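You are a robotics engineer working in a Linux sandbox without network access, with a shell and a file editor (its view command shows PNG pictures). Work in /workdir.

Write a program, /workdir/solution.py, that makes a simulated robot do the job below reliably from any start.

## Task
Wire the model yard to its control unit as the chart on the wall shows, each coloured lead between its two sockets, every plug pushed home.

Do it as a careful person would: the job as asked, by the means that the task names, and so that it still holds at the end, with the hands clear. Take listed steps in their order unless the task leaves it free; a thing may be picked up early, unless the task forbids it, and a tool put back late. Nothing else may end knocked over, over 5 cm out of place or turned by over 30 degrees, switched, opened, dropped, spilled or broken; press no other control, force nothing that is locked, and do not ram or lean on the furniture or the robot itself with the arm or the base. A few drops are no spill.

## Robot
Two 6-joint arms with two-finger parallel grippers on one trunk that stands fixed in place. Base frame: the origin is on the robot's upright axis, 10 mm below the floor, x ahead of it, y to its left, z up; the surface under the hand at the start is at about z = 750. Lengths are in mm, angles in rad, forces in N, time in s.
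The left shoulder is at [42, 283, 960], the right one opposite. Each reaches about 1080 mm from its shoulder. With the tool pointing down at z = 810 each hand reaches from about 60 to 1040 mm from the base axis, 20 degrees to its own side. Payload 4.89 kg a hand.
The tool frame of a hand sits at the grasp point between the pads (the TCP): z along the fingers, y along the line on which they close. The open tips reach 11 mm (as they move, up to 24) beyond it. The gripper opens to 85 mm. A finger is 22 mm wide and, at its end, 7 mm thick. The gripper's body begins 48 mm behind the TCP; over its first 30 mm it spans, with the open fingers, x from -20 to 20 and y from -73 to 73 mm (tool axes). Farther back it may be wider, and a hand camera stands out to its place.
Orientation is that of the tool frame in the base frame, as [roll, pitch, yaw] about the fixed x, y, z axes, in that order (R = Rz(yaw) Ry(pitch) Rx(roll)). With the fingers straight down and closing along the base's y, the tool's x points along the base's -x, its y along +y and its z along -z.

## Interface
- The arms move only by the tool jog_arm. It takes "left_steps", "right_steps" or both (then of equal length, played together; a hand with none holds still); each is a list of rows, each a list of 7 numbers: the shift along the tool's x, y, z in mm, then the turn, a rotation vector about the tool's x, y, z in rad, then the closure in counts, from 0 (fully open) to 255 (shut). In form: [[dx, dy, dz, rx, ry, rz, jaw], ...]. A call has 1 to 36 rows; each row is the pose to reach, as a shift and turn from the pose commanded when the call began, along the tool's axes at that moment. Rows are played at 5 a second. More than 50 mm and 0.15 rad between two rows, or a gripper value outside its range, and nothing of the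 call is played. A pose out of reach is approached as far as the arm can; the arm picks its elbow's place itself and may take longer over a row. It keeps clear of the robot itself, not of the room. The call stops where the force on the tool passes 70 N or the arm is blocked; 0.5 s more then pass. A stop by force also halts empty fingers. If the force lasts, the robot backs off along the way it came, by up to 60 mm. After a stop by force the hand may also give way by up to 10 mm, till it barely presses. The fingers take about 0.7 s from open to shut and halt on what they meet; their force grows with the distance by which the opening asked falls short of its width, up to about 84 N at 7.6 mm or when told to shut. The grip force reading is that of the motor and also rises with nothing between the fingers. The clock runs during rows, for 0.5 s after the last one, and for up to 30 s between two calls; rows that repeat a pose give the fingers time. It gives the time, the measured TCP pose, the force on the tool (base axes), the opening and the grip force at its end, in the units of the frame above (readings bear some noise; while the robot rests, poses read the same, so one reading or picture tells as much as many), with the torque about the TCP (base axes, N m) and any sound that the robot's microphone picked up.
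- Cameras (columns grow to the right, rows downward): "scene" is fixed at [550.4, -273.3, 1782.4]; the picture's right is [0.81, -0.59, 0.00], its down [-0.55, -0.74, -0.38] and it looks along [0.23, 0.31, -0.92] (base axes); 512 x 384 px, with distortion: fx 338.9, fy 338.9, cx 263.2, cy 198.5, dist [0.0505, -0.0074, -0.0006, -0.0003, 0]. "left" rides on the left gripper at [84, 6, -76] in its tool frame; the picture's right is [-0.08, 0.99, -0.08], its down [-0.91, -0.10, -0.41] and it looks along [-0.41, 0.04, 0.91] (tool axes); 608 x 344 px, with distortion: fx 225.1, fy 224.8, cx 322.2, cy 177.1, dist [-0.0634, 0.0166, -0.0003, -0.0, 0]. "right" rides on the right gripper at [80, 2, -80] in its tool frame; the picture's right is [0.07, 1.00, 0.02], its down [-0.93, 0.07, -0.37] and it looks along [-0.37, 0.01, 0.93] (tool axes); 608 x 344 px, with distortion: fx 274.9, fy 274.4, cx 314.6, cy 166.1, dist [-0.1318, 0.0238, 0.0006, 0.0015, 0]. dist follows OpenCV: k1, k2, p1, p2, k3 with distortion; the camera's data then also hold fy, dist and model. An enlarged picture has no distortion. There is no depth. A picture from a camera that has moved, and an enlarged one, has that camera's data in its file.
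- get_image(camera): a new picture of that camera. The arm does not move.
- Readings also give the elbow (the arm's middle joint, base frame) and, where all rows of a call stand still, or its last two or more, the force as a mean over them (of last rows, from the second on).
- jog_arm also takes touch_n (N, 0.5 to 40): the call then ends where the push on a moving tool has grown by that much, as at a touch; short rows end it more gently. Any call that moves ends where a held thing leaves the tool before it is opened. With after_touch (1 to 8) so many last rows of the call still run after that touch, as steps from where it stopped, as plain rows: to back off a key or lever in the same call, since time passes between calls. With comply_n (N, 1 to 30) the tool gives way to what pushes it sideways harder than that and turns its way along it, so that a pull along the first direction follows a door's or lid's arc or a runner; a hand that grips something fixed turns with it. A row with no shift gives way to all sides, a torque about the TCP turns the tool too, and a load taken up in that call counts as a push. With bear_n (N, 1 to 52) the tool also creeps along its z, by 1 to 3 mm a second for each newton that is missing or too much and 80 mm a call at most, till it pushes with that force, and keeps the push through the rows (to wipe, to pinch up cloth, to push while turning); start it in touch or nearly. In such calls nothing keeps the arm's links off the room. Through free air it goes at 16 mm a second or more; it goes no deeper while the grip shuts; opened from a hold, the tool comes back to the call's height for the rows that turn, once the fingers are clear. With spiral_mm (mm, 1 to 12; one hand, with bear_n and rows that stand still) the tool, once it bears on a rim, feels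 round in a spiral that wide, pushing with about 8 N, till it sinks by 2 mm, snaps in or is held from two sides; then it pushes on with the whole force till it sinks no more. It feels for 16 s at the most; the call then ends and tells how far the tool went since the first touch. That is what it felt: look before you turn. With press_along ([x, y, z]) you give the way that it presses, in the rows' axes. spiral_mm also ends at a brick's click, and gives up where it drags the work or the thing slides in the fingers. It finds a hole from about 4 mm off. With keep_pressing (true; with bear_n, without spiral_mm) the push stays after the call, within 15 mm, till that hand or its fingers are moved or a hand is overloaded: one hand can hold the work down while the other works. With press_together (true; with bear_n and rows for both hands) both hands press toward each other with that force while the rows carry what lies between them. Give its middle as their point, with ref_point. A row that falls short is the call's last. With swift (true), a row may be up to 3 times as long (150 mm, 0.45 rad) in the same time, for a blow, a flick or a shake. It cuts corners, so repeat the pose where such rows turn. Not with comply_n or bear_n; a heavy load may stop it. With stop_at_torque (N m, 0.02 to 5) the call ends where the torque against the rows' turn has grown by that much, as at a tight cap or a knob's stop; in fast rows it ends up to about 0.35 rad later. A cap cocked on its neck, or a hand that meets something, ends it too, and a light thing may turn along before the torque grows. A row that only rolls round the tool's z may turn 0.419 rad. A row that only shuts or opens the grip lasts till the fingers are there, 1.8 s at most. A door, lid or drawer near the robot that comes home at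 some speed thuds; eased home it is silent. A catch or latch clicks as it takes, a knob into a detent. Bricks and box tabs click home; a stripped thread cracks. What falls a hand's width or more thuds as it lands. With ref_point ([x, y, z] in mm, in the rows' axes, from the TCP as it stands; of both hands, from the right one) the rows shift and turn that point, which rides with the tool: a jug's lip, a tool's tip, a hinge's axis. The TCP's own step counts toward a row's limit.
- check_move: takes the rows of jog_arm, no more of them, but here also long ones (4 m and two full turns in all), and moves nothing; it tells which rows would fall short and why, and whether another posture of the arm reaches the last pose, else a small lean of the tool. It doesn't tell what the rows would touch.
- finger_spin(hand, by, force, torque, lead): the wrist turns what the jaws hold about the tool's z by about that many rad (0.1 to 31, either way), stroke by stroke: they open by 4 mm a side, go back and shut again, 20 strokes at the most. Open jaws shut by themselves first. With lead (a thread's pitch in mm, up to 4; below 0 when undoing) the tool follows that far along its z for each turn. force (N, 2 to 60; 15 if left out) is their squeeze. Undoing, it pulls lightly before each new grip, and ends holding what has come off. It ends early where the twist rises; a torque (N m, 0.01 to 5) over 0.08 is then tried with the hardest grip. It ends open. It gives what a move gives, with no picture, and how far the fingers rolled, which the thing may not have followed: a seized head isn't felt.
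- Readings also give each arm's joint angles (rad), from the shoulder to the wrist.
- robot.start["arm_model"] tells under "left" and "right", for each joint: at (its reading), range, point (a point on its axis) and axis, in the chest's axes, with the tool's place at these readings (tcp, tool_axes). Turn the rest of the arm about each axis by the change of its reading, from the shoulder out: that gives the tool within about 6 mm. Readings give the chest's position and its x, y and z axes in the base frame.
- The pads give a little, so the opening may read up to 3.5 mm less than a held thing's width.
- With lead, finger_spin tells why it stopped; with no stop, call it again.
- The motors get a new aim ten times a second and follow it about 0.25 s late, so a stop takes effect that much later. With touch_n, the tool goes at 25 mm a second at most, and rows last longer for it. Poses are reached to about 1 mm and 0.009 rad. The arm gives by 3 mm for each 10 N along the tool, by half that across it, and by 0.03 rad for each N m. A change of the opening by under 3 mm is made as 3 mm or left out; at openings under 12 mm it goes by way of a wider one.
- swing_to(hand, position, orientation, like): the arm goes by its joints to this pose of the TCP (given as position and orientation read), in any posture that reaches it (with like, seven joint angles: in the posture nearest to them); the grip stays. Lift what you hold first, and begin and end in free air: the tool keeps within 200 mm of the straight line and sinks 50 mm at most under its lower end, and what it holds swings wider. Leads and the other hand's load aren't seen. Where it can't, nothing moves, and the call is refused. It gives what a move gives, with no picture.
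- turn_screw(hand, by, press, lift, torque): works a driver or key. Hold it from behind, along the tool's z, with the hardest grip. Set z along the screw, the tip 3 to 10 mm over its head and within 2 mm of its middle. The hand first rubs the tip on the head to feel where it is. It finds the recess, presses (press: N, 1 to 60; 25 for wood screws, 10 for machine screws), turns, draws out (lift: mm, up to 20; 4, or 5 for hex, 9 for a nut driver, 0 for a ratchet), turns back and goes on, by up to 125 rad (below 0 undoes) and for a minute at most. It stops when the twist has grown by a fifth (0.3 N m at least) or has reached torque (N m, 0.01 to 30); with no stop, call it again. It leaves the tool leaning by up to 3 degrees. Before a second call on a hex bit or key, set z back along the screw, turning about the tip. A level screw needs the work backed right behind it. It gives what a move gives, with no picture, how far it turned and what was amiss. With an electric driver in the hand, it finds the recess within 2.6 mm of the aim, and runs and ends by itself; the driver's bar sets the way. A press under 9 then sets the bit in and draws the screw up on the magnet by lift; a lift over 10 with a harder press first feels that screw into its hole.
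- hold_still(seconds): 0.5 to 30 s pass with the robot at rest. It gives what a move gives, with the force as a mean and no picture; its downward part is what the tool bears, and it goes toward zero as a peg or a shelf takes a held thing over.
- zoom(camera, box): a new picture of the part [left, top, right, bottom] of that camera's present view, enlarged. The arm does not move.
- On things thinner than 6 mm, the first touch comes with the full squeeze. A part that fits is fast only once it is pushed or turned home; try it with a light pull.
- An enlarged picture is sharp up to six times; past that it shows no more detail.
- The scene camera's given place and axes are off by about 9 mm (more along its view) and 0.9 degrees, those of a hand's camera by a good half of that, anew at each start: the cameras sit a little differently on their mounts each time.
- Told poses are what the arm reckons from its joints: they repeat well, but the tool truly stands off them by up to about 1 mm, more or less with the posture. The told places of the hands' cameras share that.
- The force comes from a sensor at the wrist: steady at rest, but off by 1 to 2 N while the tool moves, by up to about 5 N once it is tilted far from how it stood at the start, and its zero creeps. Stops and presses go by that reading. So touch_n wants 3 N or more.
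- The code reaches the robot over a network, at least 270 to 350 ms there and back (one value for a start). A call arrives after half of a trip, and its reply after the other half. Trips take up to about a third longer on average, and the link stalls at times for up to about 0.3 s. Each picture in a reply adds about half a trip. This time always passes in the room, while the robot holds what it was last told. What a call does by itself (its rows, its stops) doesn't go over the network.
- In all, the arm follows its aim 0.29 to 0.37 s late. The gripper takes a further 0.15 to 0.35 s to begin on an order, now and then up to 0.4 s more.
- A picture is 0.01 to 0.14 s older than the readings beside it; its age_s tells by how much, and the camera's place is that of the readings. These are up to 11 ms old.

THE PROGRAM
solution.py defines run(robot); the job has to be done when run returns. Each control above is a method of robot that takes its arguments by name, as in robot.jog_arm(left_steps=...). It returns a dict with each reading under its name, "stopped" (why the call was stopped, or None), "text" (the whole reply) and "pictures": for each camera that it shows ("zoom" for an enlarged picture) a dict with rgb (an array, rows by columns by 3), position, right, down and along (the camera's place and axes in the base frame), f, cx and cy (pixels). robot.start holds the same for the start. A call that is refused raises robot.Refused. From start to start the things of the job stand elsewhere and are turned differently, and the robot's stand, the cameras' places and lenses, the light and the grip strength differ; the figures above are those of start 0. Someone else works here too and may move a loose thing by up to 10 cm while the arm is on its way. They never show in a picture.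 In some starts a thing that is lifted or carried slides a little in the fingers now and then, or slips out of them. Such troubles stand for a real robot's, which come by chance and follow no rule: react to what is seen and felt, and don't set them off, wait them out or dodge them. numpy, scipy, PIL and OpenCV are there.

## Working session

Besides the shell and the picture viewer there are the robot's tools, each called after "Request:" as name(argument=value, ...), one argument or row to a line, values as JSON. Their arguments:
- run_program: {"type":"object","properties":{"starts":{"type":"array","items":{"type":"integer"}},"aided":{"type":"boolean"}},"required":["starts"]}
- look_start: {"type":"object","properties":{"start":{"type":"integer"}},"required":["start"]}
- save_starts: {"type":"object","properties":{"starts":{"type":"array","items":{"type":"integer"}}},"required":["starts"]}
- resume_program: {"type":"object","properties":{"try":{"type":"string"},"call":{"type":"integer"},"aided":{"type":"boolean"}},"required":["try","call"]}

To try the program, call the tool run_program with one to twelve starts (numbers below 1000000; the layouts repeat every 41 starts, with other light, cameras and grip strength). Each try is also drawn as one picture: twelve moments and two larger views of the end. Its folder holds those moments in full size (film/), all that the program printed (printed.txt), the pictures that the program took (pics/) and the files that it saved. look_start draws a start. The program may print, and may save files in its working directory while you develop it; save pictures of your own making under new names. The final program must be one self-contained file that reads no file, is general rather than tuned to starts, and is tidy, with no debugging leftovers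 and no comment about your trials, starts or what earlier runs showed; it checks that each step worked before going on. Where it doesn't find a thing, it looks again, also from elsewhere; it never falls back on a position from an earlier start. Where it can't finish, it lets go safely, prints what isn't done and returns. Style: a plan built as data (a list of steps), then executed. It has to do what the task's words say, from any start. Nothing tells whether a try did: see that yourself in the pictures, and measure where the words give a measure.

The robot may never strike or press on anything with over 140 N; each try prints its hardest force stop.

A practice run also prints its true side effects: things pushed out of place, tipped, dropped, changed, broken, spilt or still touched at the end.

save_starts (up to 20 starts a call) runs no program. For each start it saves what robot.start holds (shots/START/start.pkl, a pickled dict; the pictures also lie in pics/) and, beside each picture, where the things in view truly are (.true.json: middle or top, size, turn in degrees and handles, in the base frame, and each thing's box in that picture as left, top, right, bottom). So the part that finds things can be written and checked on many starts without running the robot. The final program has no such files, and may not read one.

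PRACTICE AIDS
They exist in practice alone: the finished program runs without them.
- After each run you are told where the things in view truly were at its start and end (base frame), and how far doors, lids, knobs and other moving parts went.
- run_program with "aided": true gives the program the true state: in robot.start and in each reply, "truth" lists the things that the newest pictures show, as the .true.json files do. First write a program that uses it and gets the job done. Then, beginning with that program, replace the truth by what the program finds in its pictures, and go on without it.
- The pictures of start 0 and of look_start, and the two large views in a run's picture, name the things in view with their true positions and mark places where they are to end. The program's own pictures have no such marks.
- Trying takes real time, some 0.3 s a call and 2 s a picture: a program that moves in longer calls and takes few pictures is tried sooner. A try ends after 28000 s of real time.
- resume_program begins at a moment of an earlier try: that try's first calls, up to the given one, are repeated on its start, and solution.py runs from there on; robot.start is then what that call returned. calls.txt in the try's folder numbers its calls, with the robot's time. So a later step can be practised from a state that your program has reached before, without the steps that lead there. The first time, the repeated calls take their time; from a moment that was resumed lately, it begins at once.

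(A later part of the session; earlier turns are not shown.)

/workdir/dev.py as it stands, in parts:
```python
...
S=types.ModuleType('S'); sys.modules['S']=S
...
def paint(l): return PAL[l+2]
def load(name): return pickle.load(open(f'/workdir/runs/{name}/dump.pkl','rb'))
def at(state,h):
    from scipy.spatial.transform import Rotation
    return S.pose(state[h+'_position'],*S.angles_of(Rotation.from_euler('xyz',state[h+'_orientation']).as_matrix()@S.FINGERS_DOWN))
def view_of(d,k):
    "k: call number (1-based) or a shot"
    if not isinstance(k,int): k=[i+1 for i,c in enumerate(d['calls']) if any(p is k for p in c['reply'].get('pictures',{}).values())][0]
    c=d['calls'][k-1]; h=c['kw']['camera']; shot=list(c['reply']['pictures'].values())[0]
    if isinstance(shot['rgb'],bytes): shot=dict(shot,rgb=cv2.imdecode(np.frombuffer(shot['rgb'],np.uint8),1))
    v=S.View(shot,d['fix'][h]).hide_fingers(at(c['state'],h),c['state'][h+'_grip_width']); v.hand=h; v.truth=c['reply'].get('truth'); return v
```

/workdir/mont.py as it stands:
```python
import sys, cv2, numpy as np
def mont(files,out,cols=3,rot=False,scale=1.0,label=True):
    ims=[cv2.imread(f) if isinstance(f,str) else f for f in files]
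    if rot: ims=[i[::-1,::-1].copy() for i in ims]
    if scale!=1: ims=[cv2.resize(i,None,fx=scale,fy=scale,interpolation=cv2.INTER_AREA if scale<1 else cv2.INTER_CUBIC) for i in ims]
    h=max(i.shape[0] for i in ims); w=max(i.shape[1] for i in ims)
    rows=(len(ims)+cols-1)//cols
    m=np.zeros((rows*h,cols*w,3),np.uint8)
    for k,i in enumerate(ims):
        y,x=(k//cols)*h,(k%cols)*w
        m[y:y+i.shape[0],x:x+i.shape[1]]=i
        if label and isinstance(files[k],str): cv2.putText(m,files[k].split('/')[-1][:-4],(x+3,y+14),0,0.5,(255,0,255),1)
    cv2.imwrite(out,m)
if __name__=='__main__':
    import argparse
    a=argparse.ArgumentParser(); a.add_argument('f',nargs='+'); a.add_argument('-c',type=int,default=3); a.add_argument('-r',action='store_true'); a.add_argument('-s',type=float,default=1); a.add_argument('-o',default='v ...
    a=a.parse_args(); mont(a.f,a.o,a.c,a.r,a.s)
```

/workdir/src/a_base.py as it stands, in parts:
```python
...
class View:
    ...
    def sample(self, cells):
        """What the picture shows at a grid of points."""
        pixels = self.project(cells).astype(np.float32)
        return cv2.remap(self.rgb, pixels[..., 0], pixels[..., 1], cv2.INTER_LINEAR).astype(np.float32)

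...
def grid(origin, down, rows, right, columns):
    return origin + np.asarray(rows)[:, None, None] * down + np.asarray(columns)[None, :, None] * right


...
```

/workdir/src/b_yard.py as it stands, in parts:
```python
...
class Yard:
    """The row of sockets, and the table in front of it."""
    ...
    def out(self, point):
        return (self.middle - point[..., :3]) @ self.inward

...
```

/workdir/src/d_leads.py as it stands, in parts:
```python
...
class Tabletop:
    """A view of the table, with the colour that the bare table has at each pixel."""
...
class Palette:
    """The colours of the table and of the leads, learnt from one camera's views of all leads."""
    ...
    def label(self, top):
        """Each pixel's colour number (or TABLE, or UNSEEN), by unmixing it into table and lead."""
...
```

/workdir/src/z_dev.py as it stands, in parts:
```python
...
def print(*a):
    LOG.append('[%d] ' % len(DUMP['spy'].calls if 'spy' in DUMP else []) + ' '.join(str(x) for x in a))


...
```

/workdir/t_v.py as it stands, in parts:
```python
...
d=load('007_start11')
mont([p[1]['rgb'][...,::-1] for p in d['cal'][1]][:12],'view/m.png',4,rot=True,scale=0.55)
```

```bash
cd /workdir; cut -c1-230 runs/008_start0/log.txt | grep -v "== .*plug_in\|took\|] plug "
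```

```text
[0] PLAN ['find_yard', 'measure_sockets', 'read_chart', 'learn_colours']
[0] == 0s find_yard
[5] == 2s measure_sockets
[35] sightings [5 5 5 8 7 8 7 7 8 5 5 5] [4, 6, 4, 6, 5, 6, 7, 4, 5, 4, 6, 5, 6, 7]
[35] sockets 14 0.9986987630957426 [ 0.476  0.308  0.16   0.1    0.07   0.028 -0.003 -0.013 -0.019 -0.384 -0.369 -0.355]
[35] == 58s read_chart
[60] {'blue': (1, 3), 'red': (0, 4), 'white': (2, 5), 'yellow': (6, 10), 'green': (7, 9), 'orange': (8, 11)}
[60] == 121s learn_colours
[64] palette right [  29.   49.   83.  174. -103.] [116. 112.  95.] [[132, 44, 31], [182, 99, 33], [167, 149, 41], [29, 69, 38], [52, 76, 156], [195, 203, 216]] [1398 1394 2198 1166 1789 1149]
[68] palette left [  30.   51.   84.  173. -104.] [117. 113.  97.] [[125, 35, 22], [188, 101, 27], [177, 159, 35], [17, 55, 27], [43, 73, 157], [205, 215, 231]] [1372 1486 1639 1169 1939 1435]
[74] survey {'red': ['o154 s171 a8 m0.95', 'o146 s115 a7 m0.95'], 'orange': ['o142 s-147 a6 m0.96', 'o136 s-203 a5 m0.95'], 'yellow': ['o145 s6 a6 m0.97', 'o111 s75 a10 m0.96'], 'green': ['o158 s263 a-30 m0.97', 'o130 s312 a-29 m0
[74] PLAN ['set_aside white', 'fetch orange', 'plug_in orange', 'plug_in orange', 'set_aside blue', 'fetch yellow', 'plug_in yellow', 'plug_in yellow', 'fetch green', 'plug_in green', 'plug_in green', 'fetch red', 'plug_in red', '
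[74] == 151s set_aside white
[77] shift white right o363 s-324 a101 m0.00 -> o270 s-315 a0 m0.00 off -4.2
[87] == 183s fetch orange
[93] survey {'red': ['o146 s115 a7 m0.95', 'o154 s171 a8 m0.93'], 'orange': ['o141 s-147 a6 m0.95', 'o136 s-203 a5 m0.95'], 'yellow': ['o145 s6 a6 m0.97', 'o111 s75 a10 m0.97'], 'green': ['o130 s311 a-29 m0.98', 'o158 s263 a-30 m0
[96] scan orange right 139 -175 [('o137 s-203 a5 m0.97', 32), ('o141 s-147 a6 m0.94', 32)] 2
[108]   push 20 True short 0.5 side -0.0 up -0.3 [-1.9 -0.7  0.1] 12.1 ['snap']
[112] scan orange right 137 -203 [('o118 s-221 a-50 m0.97', 50)] 1
[124]   push 20 True short 1.1 side -0.4 up -0.0 [-2.  -0.7  0.2] 12.1 ['snap']
[126] == 257s set_aside blue
[132] survey {'red': ['o146 s115 a7 m0.95', 'o154 s171 a8 m0.94'], 'yellow': ['o146 s7 a6 m0.97', 'o111 s75 a10 m0.97'], 'green': ['o130 s312 a-28 m0.96', 'o158 s263 a-30 m0.95'], 'blue': ['o53 s-39 a-13 m0.97', 'o65 s-93 a-13 m0.
[135] shift blue right o242 s-33 a81 m0.00 -> o270 s-90 a0 m0.00 off -4.5
[145] == 307s fetch yellow
[151] survey {'red': ['o146 s115 a7 m0.95', 'o153 s171 a8 m0.93'], 'yellow': ['o138 s5 a-3 m0.97', 'o111 s75 a8 m0.96'], 'green': ['o158 s263 a-29 m0.97', 'o130 s311 a-29 m0.97'], 'blue': ['o269 s-116 a7 m0.96', 'o275 s-91 a-21 m0
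[154] shift yellow left o307 s52 a92 m0.00 -> o120 s-45 a-17 m0.00 off -2.5
[165] scan yellow right 120 -45 [('o152 s-48 a9 m0.93', 1), ('o114 s-40 a-27 m0.92', 5)] 3
[170] touched [ 0.648 -0.806  5.068  0.004 -0.004 -0.004]
[170] plug_in: the fingers came down on something
[176] survey {'red': ['o146 s115 a6 m0.95', 'o153 s170 a8 m0.94'], 'yellow': ['o113 s-39 a-28 m0.92', 'o152 s-45 a9 m0.91'], 'green': ['o158 s262 a-30 m0.97', 'o129 s311 a-29 m0.97'], 'blue': ['o268 s-116 a7 m0.95', 'o275 s-92 a-2
[176] PLAN ['fetch yellow', 'plug_in yellow', 'plug_in yellow', 'fetch green', 'plug_in green', 'plug_in green', 'fetch red', 'plug_in red', 'plug_in red', 'fetch white', 'plug_in white', 'plug_in white', 'fetch blue', 'plug_in bl
[176] == 371s fetch yellow
[179] shift yellow right o303 s-0 a84 m0.00 -> o120 s-45 a-17 m0.00 off -3.7
[191] scan yellow right 120 -45 [('o165 s-105 a-26 m0.97', 31), ('o112 s-25 a-30 m0.95', 50)] 3
[202]   push 20 True short -0.2 side 0.2 up -0.6 [-2.1 -1.3 -0.5] 12.1 ['snap']
[206] scan yellow right 165 -105 [('o160 s-123 a-54 m0.98', 31)] 1
[218]   push 20 True short 0.6 side -0.4 up -0.4 [-2.6 -0.8 -0.7] 12.1 ['snap']
[220] == 467s fetch green
[226] survey {'red': ['o146 s115 a7 m0.95', 'o153 s171 a8 m0.95'], 'green': ['o130 s311 a-29 m0.97', 'o158 s263 a-30 m0.97'], 'blue': ['o268 s-116 a7 m0.95', 'o275 s-91 a-21 m0.93'], 'white': ['o268 s-340 a10 m0.94', 'o268 s-309 a
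[229] shift green left o307 s375 a70 m0.00 -> o225 s-15 a-17 m0.00 off -4.3
[243] scan green right 225 -15 [('o231 s-37 a-9 m0.96', 30), ('o215 s17 a-23 m0.96', 31)] 3
[253]   push 20 True short 1.0 side -0.2 up -0.0 [-1.8 -0.9  0.6] 12.1 ['snap']
[257] scan green right 231 -37 [('o223 s-103 a-96 m0.99', 7)] 1
[267]   push 20 True short -0.5 side -0.3 up -1.1 [1.  0.2 0.1] 12.1 ['snap']
[269] == 575s fetch red
[275] survey {'red': ['o146 s115 a7 m0.94', 'o153 s171 a8 m0.93'], 'blue': ['o268 s-116 a6 m0.95', 'o274 s-91 a-21 m0.93'], 'white': ['o268 s-339 a11 m0.94', 'o268 s-309 a-19 m0.91']}
[278] scan red left 150 143 [('o154 s171 a8 m0.94', 32), ('o146 s115 a7 m0.93', 32)] 3
[285]   push 20 True short 0.1 side -0.5 up -0.3 [-1.4 -1.   0. ] 12.1 ['snap']
[289] scan red left 154 171 [('o144 s180 a61 m0.96', 50)] 1
[301]   push 20 True short 0.2 side -0.4 up -1.1 [-1.2  0.  -0.1] 12.1 ['snap']
[303] == 643s fetch white
[309] survey {'blue': ['o268 s-116 a7 m0.95', 'o275 s-91 a-21 m0.93'], 'white': ['o268 s-309 a-19 m0.94', 'o268 s-339 a11 m0.93']}
[312] shift white right o450 s-320 a96 m0.00 -> o210 s75 a0 m0.00 off -4.1
[326] scan white left 210 75 [('o208 s29 a-2 m0.93', 50), ('o215 s163 a16 m0.89', 45)] 4
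[336]   push 20 True short -1.6 side -0.5 up 1.4 [-1.2  0.1  2.1] 12.1 ['snap']
[340] scan white left 215 163 [('o197 s168 a71 m0.89', 13)] 2
[352]   push 20 True short -0.7 side -0.4 up -0.8 [-2.5 -1.7  0.9] 12.1 ['snap']
[354] == 752s fetch blue
[360] survey {'blue': ['o268 s-117 a6 m0.95', 'o275 s-92 a-21 m0.94']}
[363] shift blue right o452 s-97 a99 m0.00 -> o240 s195 a0 m0.00 off -3.8
[367] touched [ 0.002 -0.114 -0.332 -0.002 -0.002  0.002]
[377] scan blue left 240 195 [('o253 s102 a-31 m0.96', 14), ('o275 s141 a-55 m0.93', 0)] 3
[379] scan blue left 255 103 [('o276 s142 a-54 m0.93', 1), ('o253 s102 a-31 m0.92', 15)] 3
[387]   push 20 True short -0.3 side -0.4 up -0.5 [-2.5 -1.5 -0.1] 12.1 ['snap']
[391] scan blue left 276 142 [('o178 s187 a69 m0.83', -2)] 0
[393] scan blue left 178 187 [('o179 s186 a70 m0.94', -1)] 1
[404]   push 20 True short -0.7 side -0.6 up -0.4 [-1.3 -1.2  0. ] 12.1 ['snap']
[406] == 873s inspect
[416] END 896.5 {8: 'orange', 11: 'orange', 6: 'yellow', 10: 'yellow', 7: 'green', 9: 'green', 4: 'red', 0: 'red', 5: 'white', 2: 'white', 3: 'blue', 1: 'blue'} ['snap', 'snap', 'snap', 'snap', 'snap', 'snap', 'snap', 'snap', 'sna
```

View /workdir/runs/008_start0/film.png

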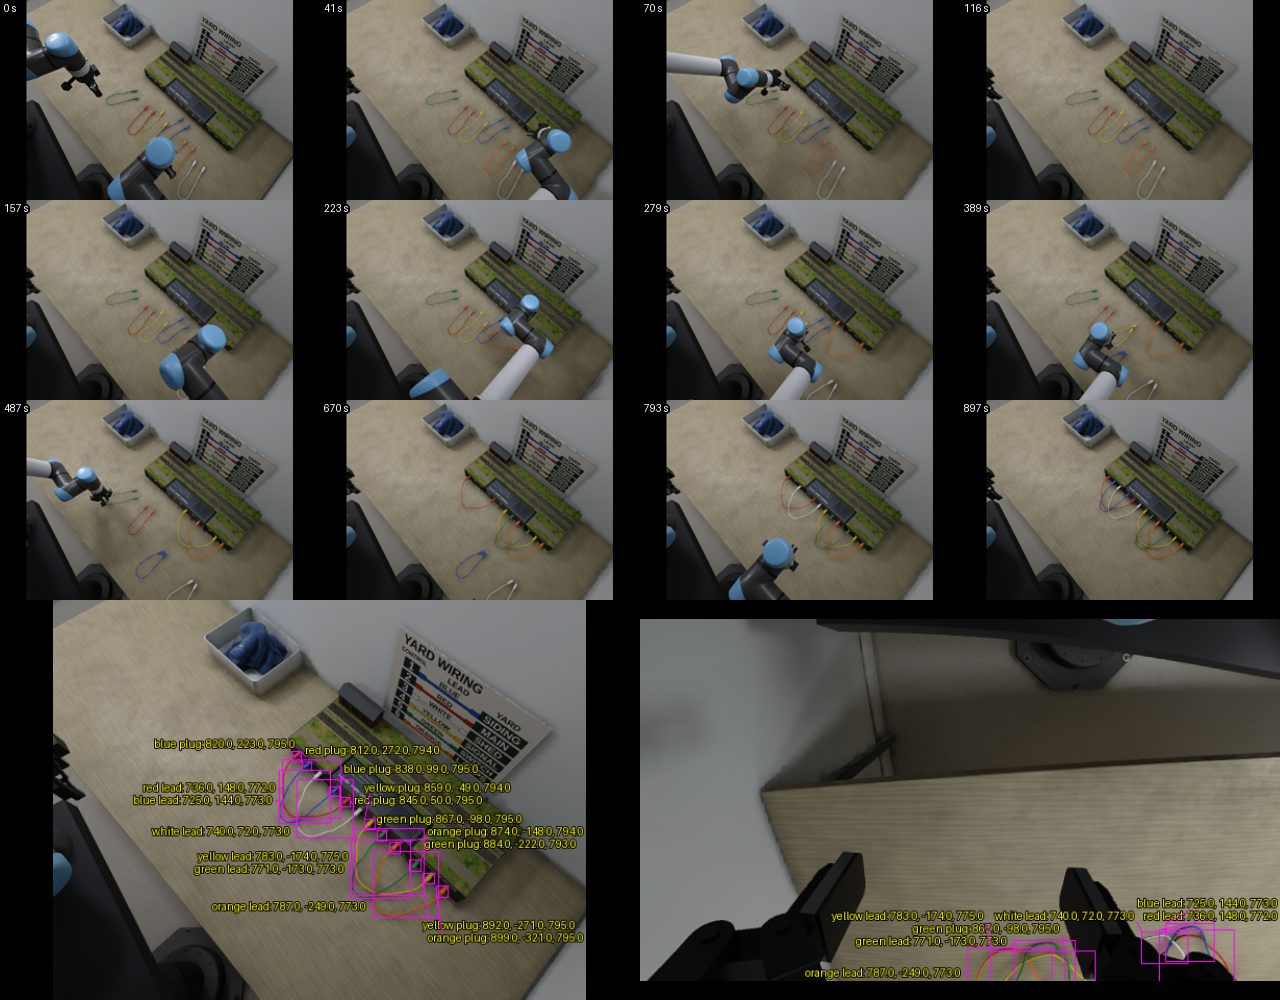

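```bash
cd /workdir && cut -c1-200 runs/008_start4/log.txt | grep -v "== .*plug_in\|took\|survey\|PLAN" | tail -n +8; cat > pv.py <<'E'
"""pv.py run call call ... [-l] : pictures of these calls (and labels)"""
from dev import *
def pal(d,h):
    p=S.Palette.__new__(S.Palette); p.__dict__=d['pal'+h]; return p
if __name__=='__main__':
    ims=[]; lab='-l' in sys.argv; sc=0.7; cols=3
    for a in sys.argv[1:]:
        if 'start' in a: d=load(a); y=S.Yard(d['sockets']); name=a
        elif a.startswith('-s'): sc=float(a[2:])
        elif a.startswith('-c'): cols=int(a[2:])
        elif a!='-l':
            k=int(a)
            while not d['calls'][k-1]['reply']['pictures']: k-=1
            v=view_of(d,k); im=v.rgb[::-1,::-1,::-1].copy(); cv2.putText(im,f'{name[4:]} {k}',(5,335),0,0.7,(255,0,255),2); ims.append(im)
            if lab: ims.append(paint(pal(d,v.hand).label(S.Tabletop(v,y)))[::-1,::-1])
    mont(ims,'view/m.png',cols,scale=sc)
E
```

```text
[50] palette right [  31.   55.   93.  179. -108.] [132. 110.  82.] [[148, 45, 20], [246, 135, 26], [188, 165, 37], [26, 62, 29], [57, 86, 169], [229, 225, 215]] [1740 1142 1601 1129 1995 1082]
[54] palette left [  30.   54.   93.  176. -109.] [154. 122.  88.] [[173, 47, 18], [266, 134, 22], [227, 190, 32], [26, 66, 27], [67, 95, 179], [264, 247, 228]] [1791  579 1354 1332 1385 1189]
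[60] == 115s set_aside red
[63] shift red left o340 s83 a103 m0.00 -> o270 s135 a0 m0.00 off -3.9
[73] == 148s fetch blue
[82] shift blue right o262 s-149 a115 m0.00 -> o225 s240 a-17 m0.00 off -4.7
[95] scan blue left 225 240 [('o234 s180 a-21 m0.98', -2), ('o202 s306 a18 m0.93', -5)] 0
[97] scan blue left 234 180 [('o234 s180 a-21 m0.97', 0), ('o202 s307 a18 m0.94', -7)] 3
[97] plug blue right 3 [701.994  13.997 763.578  -0.626   0.      0.   ]
[101] touched [ 0.006  0.203  3.022 -0.005 -0.003 -0.008]
[101] plug_in: the fingers came down on something
[107] == 225s fetch blue
[110] shift blue left o391 s282 a82 m0.00 -> o270 s255 a0 m0.00 off -3.5
[122] scan blue left 270 255 [('o266 s219 a9 m0.97', 29), ('o256 s275 a7 m0.97', 30)] 3
[122] plug blue right 3 [681.514  58.108 763.578  -0.104   0.      0.   ]
[129] plug_in: the fingers shut on 16.0 mm
[137] == 291s fetch blue
[140] shift blue left o440 s256 a93 m0.00 -> o300 s285 a-17 m0.00 off -3.1
[149] scan blue left 300 285 [('o306 s252 a-5 m0.97', 50), ('o273 s338 a5 m0.93', 0)] 3
[149] plug blue left 1 [700.272 176.451 765.499  -0.171   0.24    0.   ]
[161]   push 20 False short 5.2 side 0.6 up -0.6 [ 3.6  0.4 -0.2] 11.5 ['']
[162]   push 36 False short 2.8 side 0.7 up 0.0 [-1.   2.1  2.2] 11.5 ['']
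[168]   push 20 False short 8.4 side -0.5 up 0.3 [-0.5  0.7 -1. ] 11.5 ['']
[172]   push 20 False short 7.1 side 0.4 up 0.6 [-0.9  1.6  1. ] 11.5 ['']
[178]   push 20 False short 6.1 side -0.6 up -0.4 [-2.4  0.4 -1. ] 11.5 ['']
[179]   push 36 True short -0.6 side -1.0 up -0.5 [-28.9   6.5   1.4] 11.5 ['snap']
[183] scan blue left 306 252 [('o300 s215 a-131 m0.97', 23)] 2
[183] plug blue right 3 [652.136  65.98  763.578  -2.347   0.      0.   ]
[196]   push 20 False short 6.0 side 0.1 up -0.5 [-0.1 -0.5 -0.7] 11.5 ['']
[197]   push 36 True short 0.9 side 0.0 up -0.3 [-32.3  -0.7   2.6] 11.5 ['snap']
[199] == 428s set_aside yellow
[208] shift yellow right o266 s21 a69 m0.00 -> o270 s15 a0 m0.00 off -3.9
[218] == 471s fetch white
[227] shift white right o275 s-252 a83 m0.00 -> o285 s255 a0 m0.00 off -4.5
[241] scan white left 285 255 [('o280 s216 a5 m0.90', 29), ('o280 s290 a-6 m0.88', 30)] 3
[241] plug white right 2 [682.735 133.352 765.281  -0.366   0.2     0.   ]
[252]   push 20 False short 3.4 side 0.7 up -0.3 [-0.7  0.3 -1.5] 11.2 ['']
[253]   push 36 False short 0.5 side 0.3 up -0.3 [-28.8   2.7  -0.1] 11.2 ['']
[259]   push 20 False short 4.4 side 0.7 up -2.3 [ 3.6  2.4 -2.9] 11.2 ['']
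[260]   push 36 False short 0.8 side 0.5 up -2.4 [-25.8   5.6  -4.4] 11.2 ['']
[266]   push 20 False short 5.6 side 1.1 up 0.7 [-1.4  2.3 -1.5] 11.2 ['']
[267]   push 36 False short 4.1 side 1.0 up 2.1 [-3.2 -1.4  2.3] 11.2 ['']
[273]   push 20 False short 5.3 side -0.6 up -0.1 [-1.9 -0.2 -0.6] 11.2 ['']
[274]   push 36 False short 4.9 side -0.5 up 0.0 [-5.  -3.   1.1] 11.2 ['']
[278]   push 20 False short 3.2 side 2.5 up -0.3 [ 2.1  3.  -0.3] 11.2 ['']
[279]   push 36 False short 1.8 side 2.4 up -0.3 [-25.2  12.1   0.2] 11.2 ['']
[285]   push 20 False short 6.7 side 0.6 up -1.1 [-1.4  0.1 -1.1] 11.2 ['']
[286]   push 36 False short 6.4 side 1.2 up -0.8 [-3.6 -0.8  0.1] 11.2 ['']
[292]   push 20 False short 6.7 side 0.9 up -0.6 [-1.   0.1 -1.5] 11.2 ['']
[293]   push 36 False short 6.1 side 0.8 up -0.7 [-3.5 -0.5  0.1] 11.2 ['']
[299] plug_in: the white plug did not go in
[305] == 664s fetch white
[308] shift white left o452 s255 a105 m0.00 -> o285 s255 a0 m0.00 off -3.5
[320] scan white left 285 255 [('o272 s198 a-13 m0.91', 10), ('o289 s307 a3 m0.88', 22)] 3
[320] plug white right 5 [670.648  40.965 763.578  -0.498   0.      0.   ]
[330]   push 20 False short 6.8 side 0.5 up -0.4 [-2.8  0.3 -1.2] 11.2 ['']
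[331]   push 36 True short -0.5 side -0.2 up -0.1 [ 8.1 -1.6 -0.5] 11.2 ['snap']
[336] scan white left 289 307 [] 0
[345] scan white left 240 261 [('o240 s261 a110 m0.86', 33)] 2
[345] plug white right 2 [720.972  84.566 765.281   1.661   0.2     0.   ]
[356]   push 20 False short 5.0 side 0.6 up -0.2 [-1.1  0.9 -1.2] 11.2 ['']
[357]   push 36 False short 1.1 side 0.8 up 0.1 [-30.9   0.5   1.1] 11.2 ['']
[363]   push 20 False short 3.7 side 0.6 up -2.2 [ 0.8  1.  -0.5] 11.2 ['']
[364]   push 36 False short 1.9 side 0.8 up -2.1 [-32.5   2.2  -0.4] 11.2 ['']
[370]   push 20 False short 6.8 side 0.3 up 0.7 [-0.8  0.1  2.4] 11.2 ['']
[371]   push 36 False short 6.5 side 0.8 up 1.1 [-4.9 -0.8  2. ] 11.2 ['']
[377]   push 20 False short 6.7 side -0.8 up -0.4 [-1.6  0.5 -0.6] 11.2 ['']
[378]   push 36 False short 1.5 side -1.6 up 0.2 [-0.1  0.1  0.7] 11.2 ['']
[384]   push 20 False short 4.7 side 2.3 up -0.4 [ 0.3  4.9 -0.4] 11.2 ['']
[385]   push 36 False short 1.6 side 2.9 up 0.0 [-24.8  12.7   2.2] 11.2 ['']
[391]   push 20 False short 7.8 side -0.7 up 0.1 [-2.5  0.6 -1.3] 11.2 ['']
[397]   push 20 False short 8.1 side 0.2 up 0.5 [-2.1 -0.4  0.5] 11.2 ['']
[403] plug_in: the white plug did not go in
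[404] END 888.0 {1: 'blue', 3: 'blue', 5: 'white'} ['snap', 'snap', 'snap', 'pop', 'snap', 'pop', 'snap', 'snap', 'pop', 'snap', 'pop', 'snap', 'pop']
```

```bash
cd /workdir && python pv.py 008_start4 95 122 149 241 320 336 008_start0 165 326 393 && python - <<'E'
from dev import *
d=load('008_start4'); y=S.Yard(d['sockets'])
for i,c in enumerate(d['calls']):
    r=c['reply']
    if r.get('heard'): print(i+1,r['heard'],end='; ')
print()
for k in (160,161,162,163,195,196,197,198,251,252,253,254,255):
    c=d['calls'][k-1]; r=c['reply']; h='left' if 'left_steps' in c['kw'] else 'right'; a=at(r,h)
    print(k,h,len(c['kw'][h+'_steps']),np.round(c['kw'][h+'_steps'][-1],2),'t%.1f'%r['time'],'o%.1f'%y.out(a),(a[3:]-[y.yaw,0,0]).round(3),r[h+'_ft_force'],r[h+'_moment'],r.get('heard'),(r['stopped'] or '')[:18])
for k in (149,183,205,241,320,336):
    print(k,[(t['name'],t['centre'],t['yaw'],t['tilt'],t['foot_top_z']) for t in d['calls'][k-1]['reply']['truth'] if t['name'] in('blue plug','white plug')])
print(np.degrees(y.yaw), y.sockets[:6])
E
```

```text
179 snap; 197 snap; 254 snap; 255 pop; 261 snap; 262 pop; 331 snap; 358 snap; 359 pop; 365 snap; 366 pop; 386 snap; 387 pop; 
160 left 1 [ -0.37   0.18  -0.52   0.     0.     0.   255.  ] t345.1 o33.7 [0.   0.24 0.01] [0.9, 0.5, -0.3] [-0.07, 0.14, -0.03] None 
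161 left 18 [-21.86   0.     5.35   0.     0.     0.   255.  ] t348.5 o25.1 [0.01 0.23 0.01] [3.6, 0.4, -0.2] [-0.02, 0.09, 0.02] None stopped in row 13 
162 left 11 [-13.99  -0.68   2.69   0.01  -0.01   0.01 255.  ] t351.6 o22.7 [0.   0.21 0.  ] [-1.0, 2.1, 2.2] [-0.04, 0.14, 0.02] None stopped in row 11 
163 left 3 [ 10.48  -0.71  -2.22   0.    -0.03   0.   255.  ] t353.3 o33.4 [0.   0.23 0.  ] [1.1, 0.0, -0.5] [0.0, 0.14, -0.01] None 
195 right 1 [  0.66   0.33   0.     0.     0.     0.   255.  ] t416.7 o30.5 [-0. -0. -0.] [0.3, -0.3, 0.0] [0.04, 0.02, -0.03] None 
196 right 18 [-22.5   0.    0.    0.    0.    0.  255. ] t420.3 o22.8 [-0.   -0.01 -0.  ] [-0.1, -0.5, -0.7] [0.05, 0.01, -0.01] None stopped in row 13 
197 right 12 [-15.    -0.04  -0.71  -0.    -0.01  -0.   255.  ] t423.6 o17.7 [-0.   -0.02 -0.01] [-32.3, -0.7, 2.6] [0.12, 0.51, -0.21] snap 
198 right 2 [  0.   0.   0.   0.   0.   0. 192.] t426.5 o16.9 [-0.   -0.02 -0.01] [-0.3, -0.4, -0.1] [0.07, -0.06, -0.02] None 
251 right 1 [  0.27   0.36  -0.26   0.     0.     0.   255.  ] t549.5 o31.4 [-0.01  0.2   0.01] [-0.5, -0.2, -1.4] [-0.01, -0.09, -0.02] None 
252 right 18 [-22.05   0.     4.47   0.     0.     0.   255.  ] t553.6 o21.5 [-0.01  0.19 -0.  ] [-0.7, 0.3, -1.5] [0.05, 0.02, 0.01] None stopped in row 16 
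253 right 10 [-12.27  -0.65   2.02  -0.    -0.01  -0.01 255.  ] t556.6 o18.6 [ 0.    0.18 -0.  ] [-28.8, 2.7, -0.1] [0.06, 0.52, -0.15] None 
254 right 3 [ 12.73  -0.24  -2.62  -0.    -0.02   0.   255.  ] t558.2 o17.7 [0.   0.24 0.02] [13.3, 4.0, -6.4] [0.12, -0.23, 0.17] snap 
255 right 3 [ 12.58   0.13  -7.07   0.02   0.04   0.   255.  ] t559.8 o35.4 [-0.    0.2  -0.01] [0.3, 0.2, -0.4] [-0.04, 0.02, -0.02] pop 
149 [('blue plug', [653.0, 101.0, 745.0], 70.0, 90, [737.0, 753.0]), ('blue plug', [708.0, 176.0, 743.0], 80.0, 90, [737.0, 749.0])]
183 [('blue plug', [651.0, 64.0, 745.0], -56.0, 90, [737.0, 753.0]), ('blue plug', [934.0, 10.0, 780.0], 74.0, 89, [774.0, 786.0])]
205 [('blue plug', [900.0, -104.0, 780.0], 75.0, 89, [774.0, 787.0]), ('blue plug', [934.0, 10.0, 780.0], 75.0, 90, [774.0, 786.0])]
241 [('blue plug', [900.0, -104.0, 780.0], 75.0, 89, [774.0, 787.0]), ('blue plug', [934.0, 10.0, 780.0], 75.0, 90, [774.0, 786.0])]
320 [('blue plug', [900.0, -104.0, 780.0], 74.0, 91, [774.0, 786.0]), ('blue plug', [934.0, 10.0, 780.0], 76.0, 91, [774.0, 786.0])]
336 [('blue plug', [900.0, -104.0, 780.0], 74.0, 91, [774.0, 786.0]), ('blue plug', [934.0, 10.0, 780.0], 76.0, 91, [774.0, 786.0])]
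-15.227779420754304 [[ 957.96   50.92  780.38]
 [ 946.39    5.4   779.98]
 [ 934.86  -40.12  779.61]
 [ 913.17 -107.48  779.13]
 [ 900.97 -153.44  779.11]
 [ 888.62 -199.5   779.13]]
```

View /workdir/view/m.png

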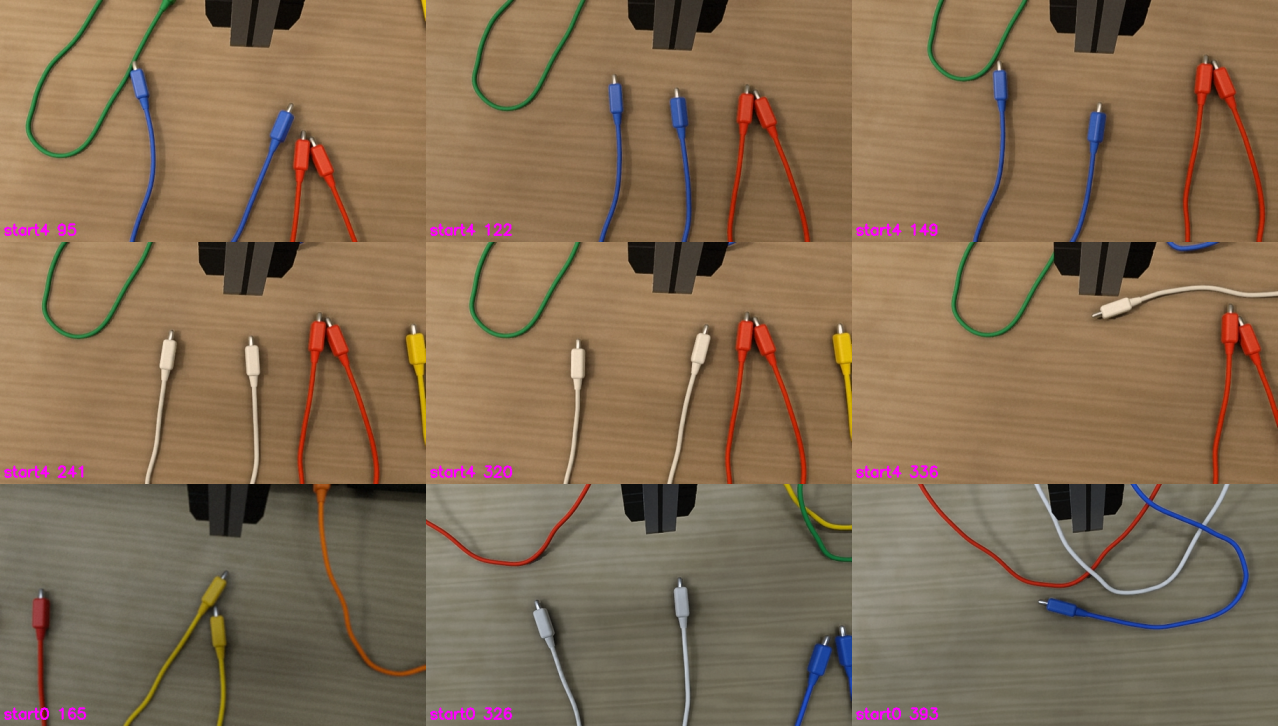

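```bash
cd /workdir && python - <<'E'
from dev import *
d=load('008_start4')
print([(i+1,c['reply']['right_grip_width']) for i,c in enumerate(d['calls']) if 241<i<250 and 'right_grip_width' in c['reply']])
E
cat > solution.py <<'E'
import numpy as np
from scipy.spatial.transform import Rotation
def run(robot):
    L=[]
    r=robot.start; L.append(str(list(r.keys())))
    try: L.append(str(len(open('/workdir/runs/008_start4/dump.pkl','rb').read(10))))
    except Exception as e: L.append(repr(e))
    p0=np.array(r['right_position']); R0=Rotation.from_euler('xyz',r['right_orientation'])
    yaw=np.radians(-15.23); I=np.array([np.cos(yaw),np.sin(yaw),0]); Lf=np.array([-I[1],I[0],0]); U=np.array([0,0,1.]); B=np.array([I,Lf,U])
    def say(tag,r):
        extra=[l for l in r['text'].split('\n') if not l.startswith(('left','right','chest','time'))]
        L.append('%s t%.1f d%s F%s w%.1f %s'%(tag,r['time'],(B@(r['right_position']-p0)).round(1),(B@r['right_ft_force']).round(0),r['right_grip_width'],extra))
    def rows(r,goal,n):
        R=Rotation.from_euler('xyz',r['right_orientation']); d=R.inv().apply(goal-r['right_position']); w=(R.inv()*R0).as_rotvec()
        return [[*map(float,d*(k+1)/n),*map(float,w*(k+1)/n),255] for k in range(n)]
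    def back(r,l,u):
        for k in range(5):
            g=p0+l*Lf+u*U
            if np.linalg.norm(g-r['right_position'])<0.6: break
            r=robot.jog_arm(right_steps=rows(r,g,4))
            if r.get('heard') or abs(r['right_ft_force'][0])>5: say('   back',r)
        return r
    ax=[float(x) for x in R0.inv().apply(I)]; still=[[0,0,0,0,0,0,255]]
    for tag,l,u,kw in (('bear',0,0,dict(bear_n=48)),('spiral',0,0,dict(bear_n=48,spiral_mm=4)),('spiral',3.2,0,dict(bear_n=48,spiral_mm=5)),('spiral',-1,-3.5,dict(bear_n=48,spiral_mm=5)),('comply',1.5,1.5,dict(bear_n=48,comply_n=3)),('bear',-1.5,1.5,dict(bear_n=48))):
        r=back(r,l,u)
        r=robot.jog_arm(right_steps=rows(r,np.array(r['right_position'])+16*I,10),touch_n=8); say('touch %s %s'%(l,u),r)
        try:
            r=robot.jog_arm(right_steps=still*8,press_along=ax,**kw); say(tag,r)
            r=robot.hold_still(seconds=0.5); say('   still',r)
        except robot.Refused as e: L.append(str(e))
    open('log.txt','w').write('\n'.join(L))
E
```

```text
[(243, 21.2), (244, 21.2), (245, 21.2), (246, 11.2), (247, 11.2), (248, 11.2), (249, 11.2), (250, 11.2)]
```

Request:
resume_program(
  try="008_start4",
  call=251,
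)

```text
start 4: the program ran to its end; ended at 670 s after 39 calls; force stops 0; side effects: white lead a is still touched; picture: runs/009_start4/film.png
truly, at the start (base frame, mm): green lead middle [786.0, 172.0, 740.0]; green plug middle [886.0, 120.0, 743.0], turned -132.0 degrees; green plug middle [849.0, 78.0, 743.0], turned -132.0 degrees; red lead middle [653.0, -45.0, 740.0]; red plug middle [757.0, -2.0, 743.0], turned -82.0 degrees; red plug middle [765.0, -57.0, 743.0], turned -82.0 degrees; yellow lead middle [700.0, -158.0, 740.0]; yellow plug middle [813.0, -145.0, 743.0], turned -94.0 degrees; yellow plug middle [803.0, -197.0, 743.0], turned -99.0 degrees; blue lead middle [665.0, -291.0, 745.0]; blue plug middle [769.0, -264.0, 746.0], turned 115.0 degrees; blue plug middle [766.0, -288.0, 745.0], turned 77.0 degrees; orange lead middle [713.0, -308.0, 740.0]; orange plug middle [825.0, -324.0, 743.0], turned -113.0 degrees; orange plug middle [802.0, -375.0, 743.0], turned -113.0 degrees; white lead middle [619.0, -429.0, 740.0]
truly, at the end (base frame, mm): green lead middle [786.0, 171.0, 740.0]; green plug middle [886.0, 120.0, 743.0], turned -132.0 degrees; green plug middle [849.0, 78.0, 743.0], turned -129.0 degrees; red lead middle [565.0, 7.0, 744.0]; red plug middle [673.0, 0.0, 745.0], turned -109.0 degrees; red plug middle [667.0, -15.0, 745.0], turned -84.0 degrees; yellow lead middle [526.0, -112.0, 740.0]; yellow plug middle [644.0, -82.0, 743.0], turned -94.0 degrees; yellow plug middle [623.0, -159.0, 743.0], turned -94.0 degrees; blue lead middle [818.0, -14.0, 763.0]; blue plug middle [900.0, -104.0, 780.0], turned 74.0 degrees; blue plug middle [934.0, 10.0, 780.0], turned 76.0 degrees; orange lead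 middle [712.0, -310.0, 740.0]; orange plug middle [825.0, -324.0, 743.0], turned -111.0 degrees; orange plug middle [802.0, -375.0, 743.0], turned -113.0 degrees; white lead middle [808.0, 67.0, 757.0]
```

```bash
cd /workdir; cat runs/009*/log.txt | cut -c1-420
```

```text
['stopped', 'text', 'time', 'left_position', 'left_orientation', 'left_ft_force', 'left_moment', 'left_grip_width', 'left_finger_force', 'left_joint angles', 'left_elbow', 'right_position', 'right_orientation', 'right_ft_force', 'right_moment', 'right_grip_width', 'right_finger_force', 'right_joint angles', 'right_elbow', "right joints allow a turn about the tool's z of", 'chest position', 'chest axes', 'pictures', '
10
touch 0 0 t552.1 d[ 7.8  0.7 -1.1] F[-1.  1. -1.] w11.2 ["stopped in row 8 (right hand): the force on the tool changed by as much as was asked; the commanded pose now lies on the row's line, as far along as the tool got"]
bear t554.6 d[16.   1.  -0.4] F[-49. -14.   5.] w11.2 ['heard: snap']
   still t555.9 d[16.   1.  -0.4] F[-49. -13.   5.] w11.2 []
   back t559.4 d[11.4  0.1 -2. ] F[ 32.  13. -11.] w11.2 []
   back t561.2 d[-10.6  -0.3   4.2] F[-1. -1. -1.] w11.2 ['heard: pop']
touch 0 0 t567.2 d[7.2 0.2 0.1] F[-1.  1. -2.] w11.2 ["stopped in row 8 (right hand): the force on the tool changed by as much as was asked; the commanded pose now lies on the row's line, as far along as the tool got"]
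spiral t582.8 d[11.   2.7  0.4] F[-21.   1.   2.] w11.2 ['the right tool went since the first touch: [4.3, 1.2, 0.1]']
   still t584.1 d[11.   2.7  0.4] F[-21.   1.   2.] w11.2 []
touch 3.2 0 t595.5 d[ 6.8  2.9 -0.6] F[-1. -0. -1.] w11.2 ["stopped in row 8 (right hand): the force on the tool changed by as much as was asked; the commanded pose now lies on the row's line, as far along as the tool got"]
spiral t613.0 d[ 8.7  0.9 -1.4] F[-5.  1. -3.] w11.2 ['the right tool went since the first touch: [1.3, -2.6, -0.9]']
   still t614.4 d[ 8.7  0.9 -1.4] F[-5.  1. -3.] w11.2 []
touch -1 -3.5 t623.9 d[ 6.8 -0.6 -3.3] F[-1. -1. -0.] w11.2 ["stopped in row 8 (right hand): the force on the tool changed by as much as was asked; the commanded pose now lies on the row's line, as far along as the tool got"]
spiral t642.1 d[13.7  0.4  1.6] F[-13.  -1.   3.] w11.2 ['the right tool went since the first touch: [6.4, -1.0, 4.8]']
   still t643.4 d[13.7  0.4  1.6] F[-13.  -1.   3.] w11.2 []
   back t645.2 d[10.   0.5 -1.7] F[15.  4. -7.] w11.2 []
touch 1.5 1.5 t651.1 d[ 7.2  1.6 -0.2] F[ 0.  0. -3.] w11.2 ["stopped in row 8 (right hand): the force on the tool changed by as much as was asked; the commanded pose now lies on the row's line, as far along as the tool got"]
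comply t653.7 d[16.8  1.2  0.5] F[-39.   0.   1.] w11.2 ['heard: snap']
   still t655.0 d[16.8  1.2  0.5] F[-39.  -0.   1.] w11.2 []
   back t656.8 d[14.5 -0.1 -1.9] F[  7.  15. -10.] w11.2 []
   back t659.4 d[ 0.3 -5.5  6.7] F[ 0. -1. -1.] w11.5 ['heard: pop']
touch -1.5 1.5 t666.2 d[ 6.5 -2.1  1.2] F[-0.  1. -2.] w11.2 ["stopped in row 8 (right hand): the force on the tool changed by as much as was asked; the commanded pose now lies on the row's line, as far along as the tool got"]
bear t668.7 d[12.8  0.4 -0.4] F[-29.  -2.  -1.] w11.2 []
   still t670.1 d[15.7  0.5 -0.9] F[-22.  -1.  -2.] w11.2 ['heard: snap']
```

```bash
cd /workdir && python - <<'E'
from dev import *
from pv import pal
d=load('008_start0'); y=S.Yard(d['sockets']); ims=[]; strips=[]
for h,g,k in d['inspect']:
    v=view_of(d,k); ims.append(v.rgb[::-1,::-1,::-1])
    for s in g:
        cells=S.grid(y.sockets[s]+6*y.scale*S.UP,-y.inward,np.arange(-10,45,0.25),-y.left,np.arange(-12.5,12.5,0.25))
        im=v.sample(cells).astype(np.uint8)[...,::-1].copy(); im[40,::5]=255; im[40+104,::5]=255; strips.append(im)
mont(ims,'view/m.png',2); a=cv2.imread('view/m.png'); b=np.hstack(strips)
cv2.imwrite('view/m.png',np.vstack([a[:,:1200],b]))
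E
```

```text
(no output)
```

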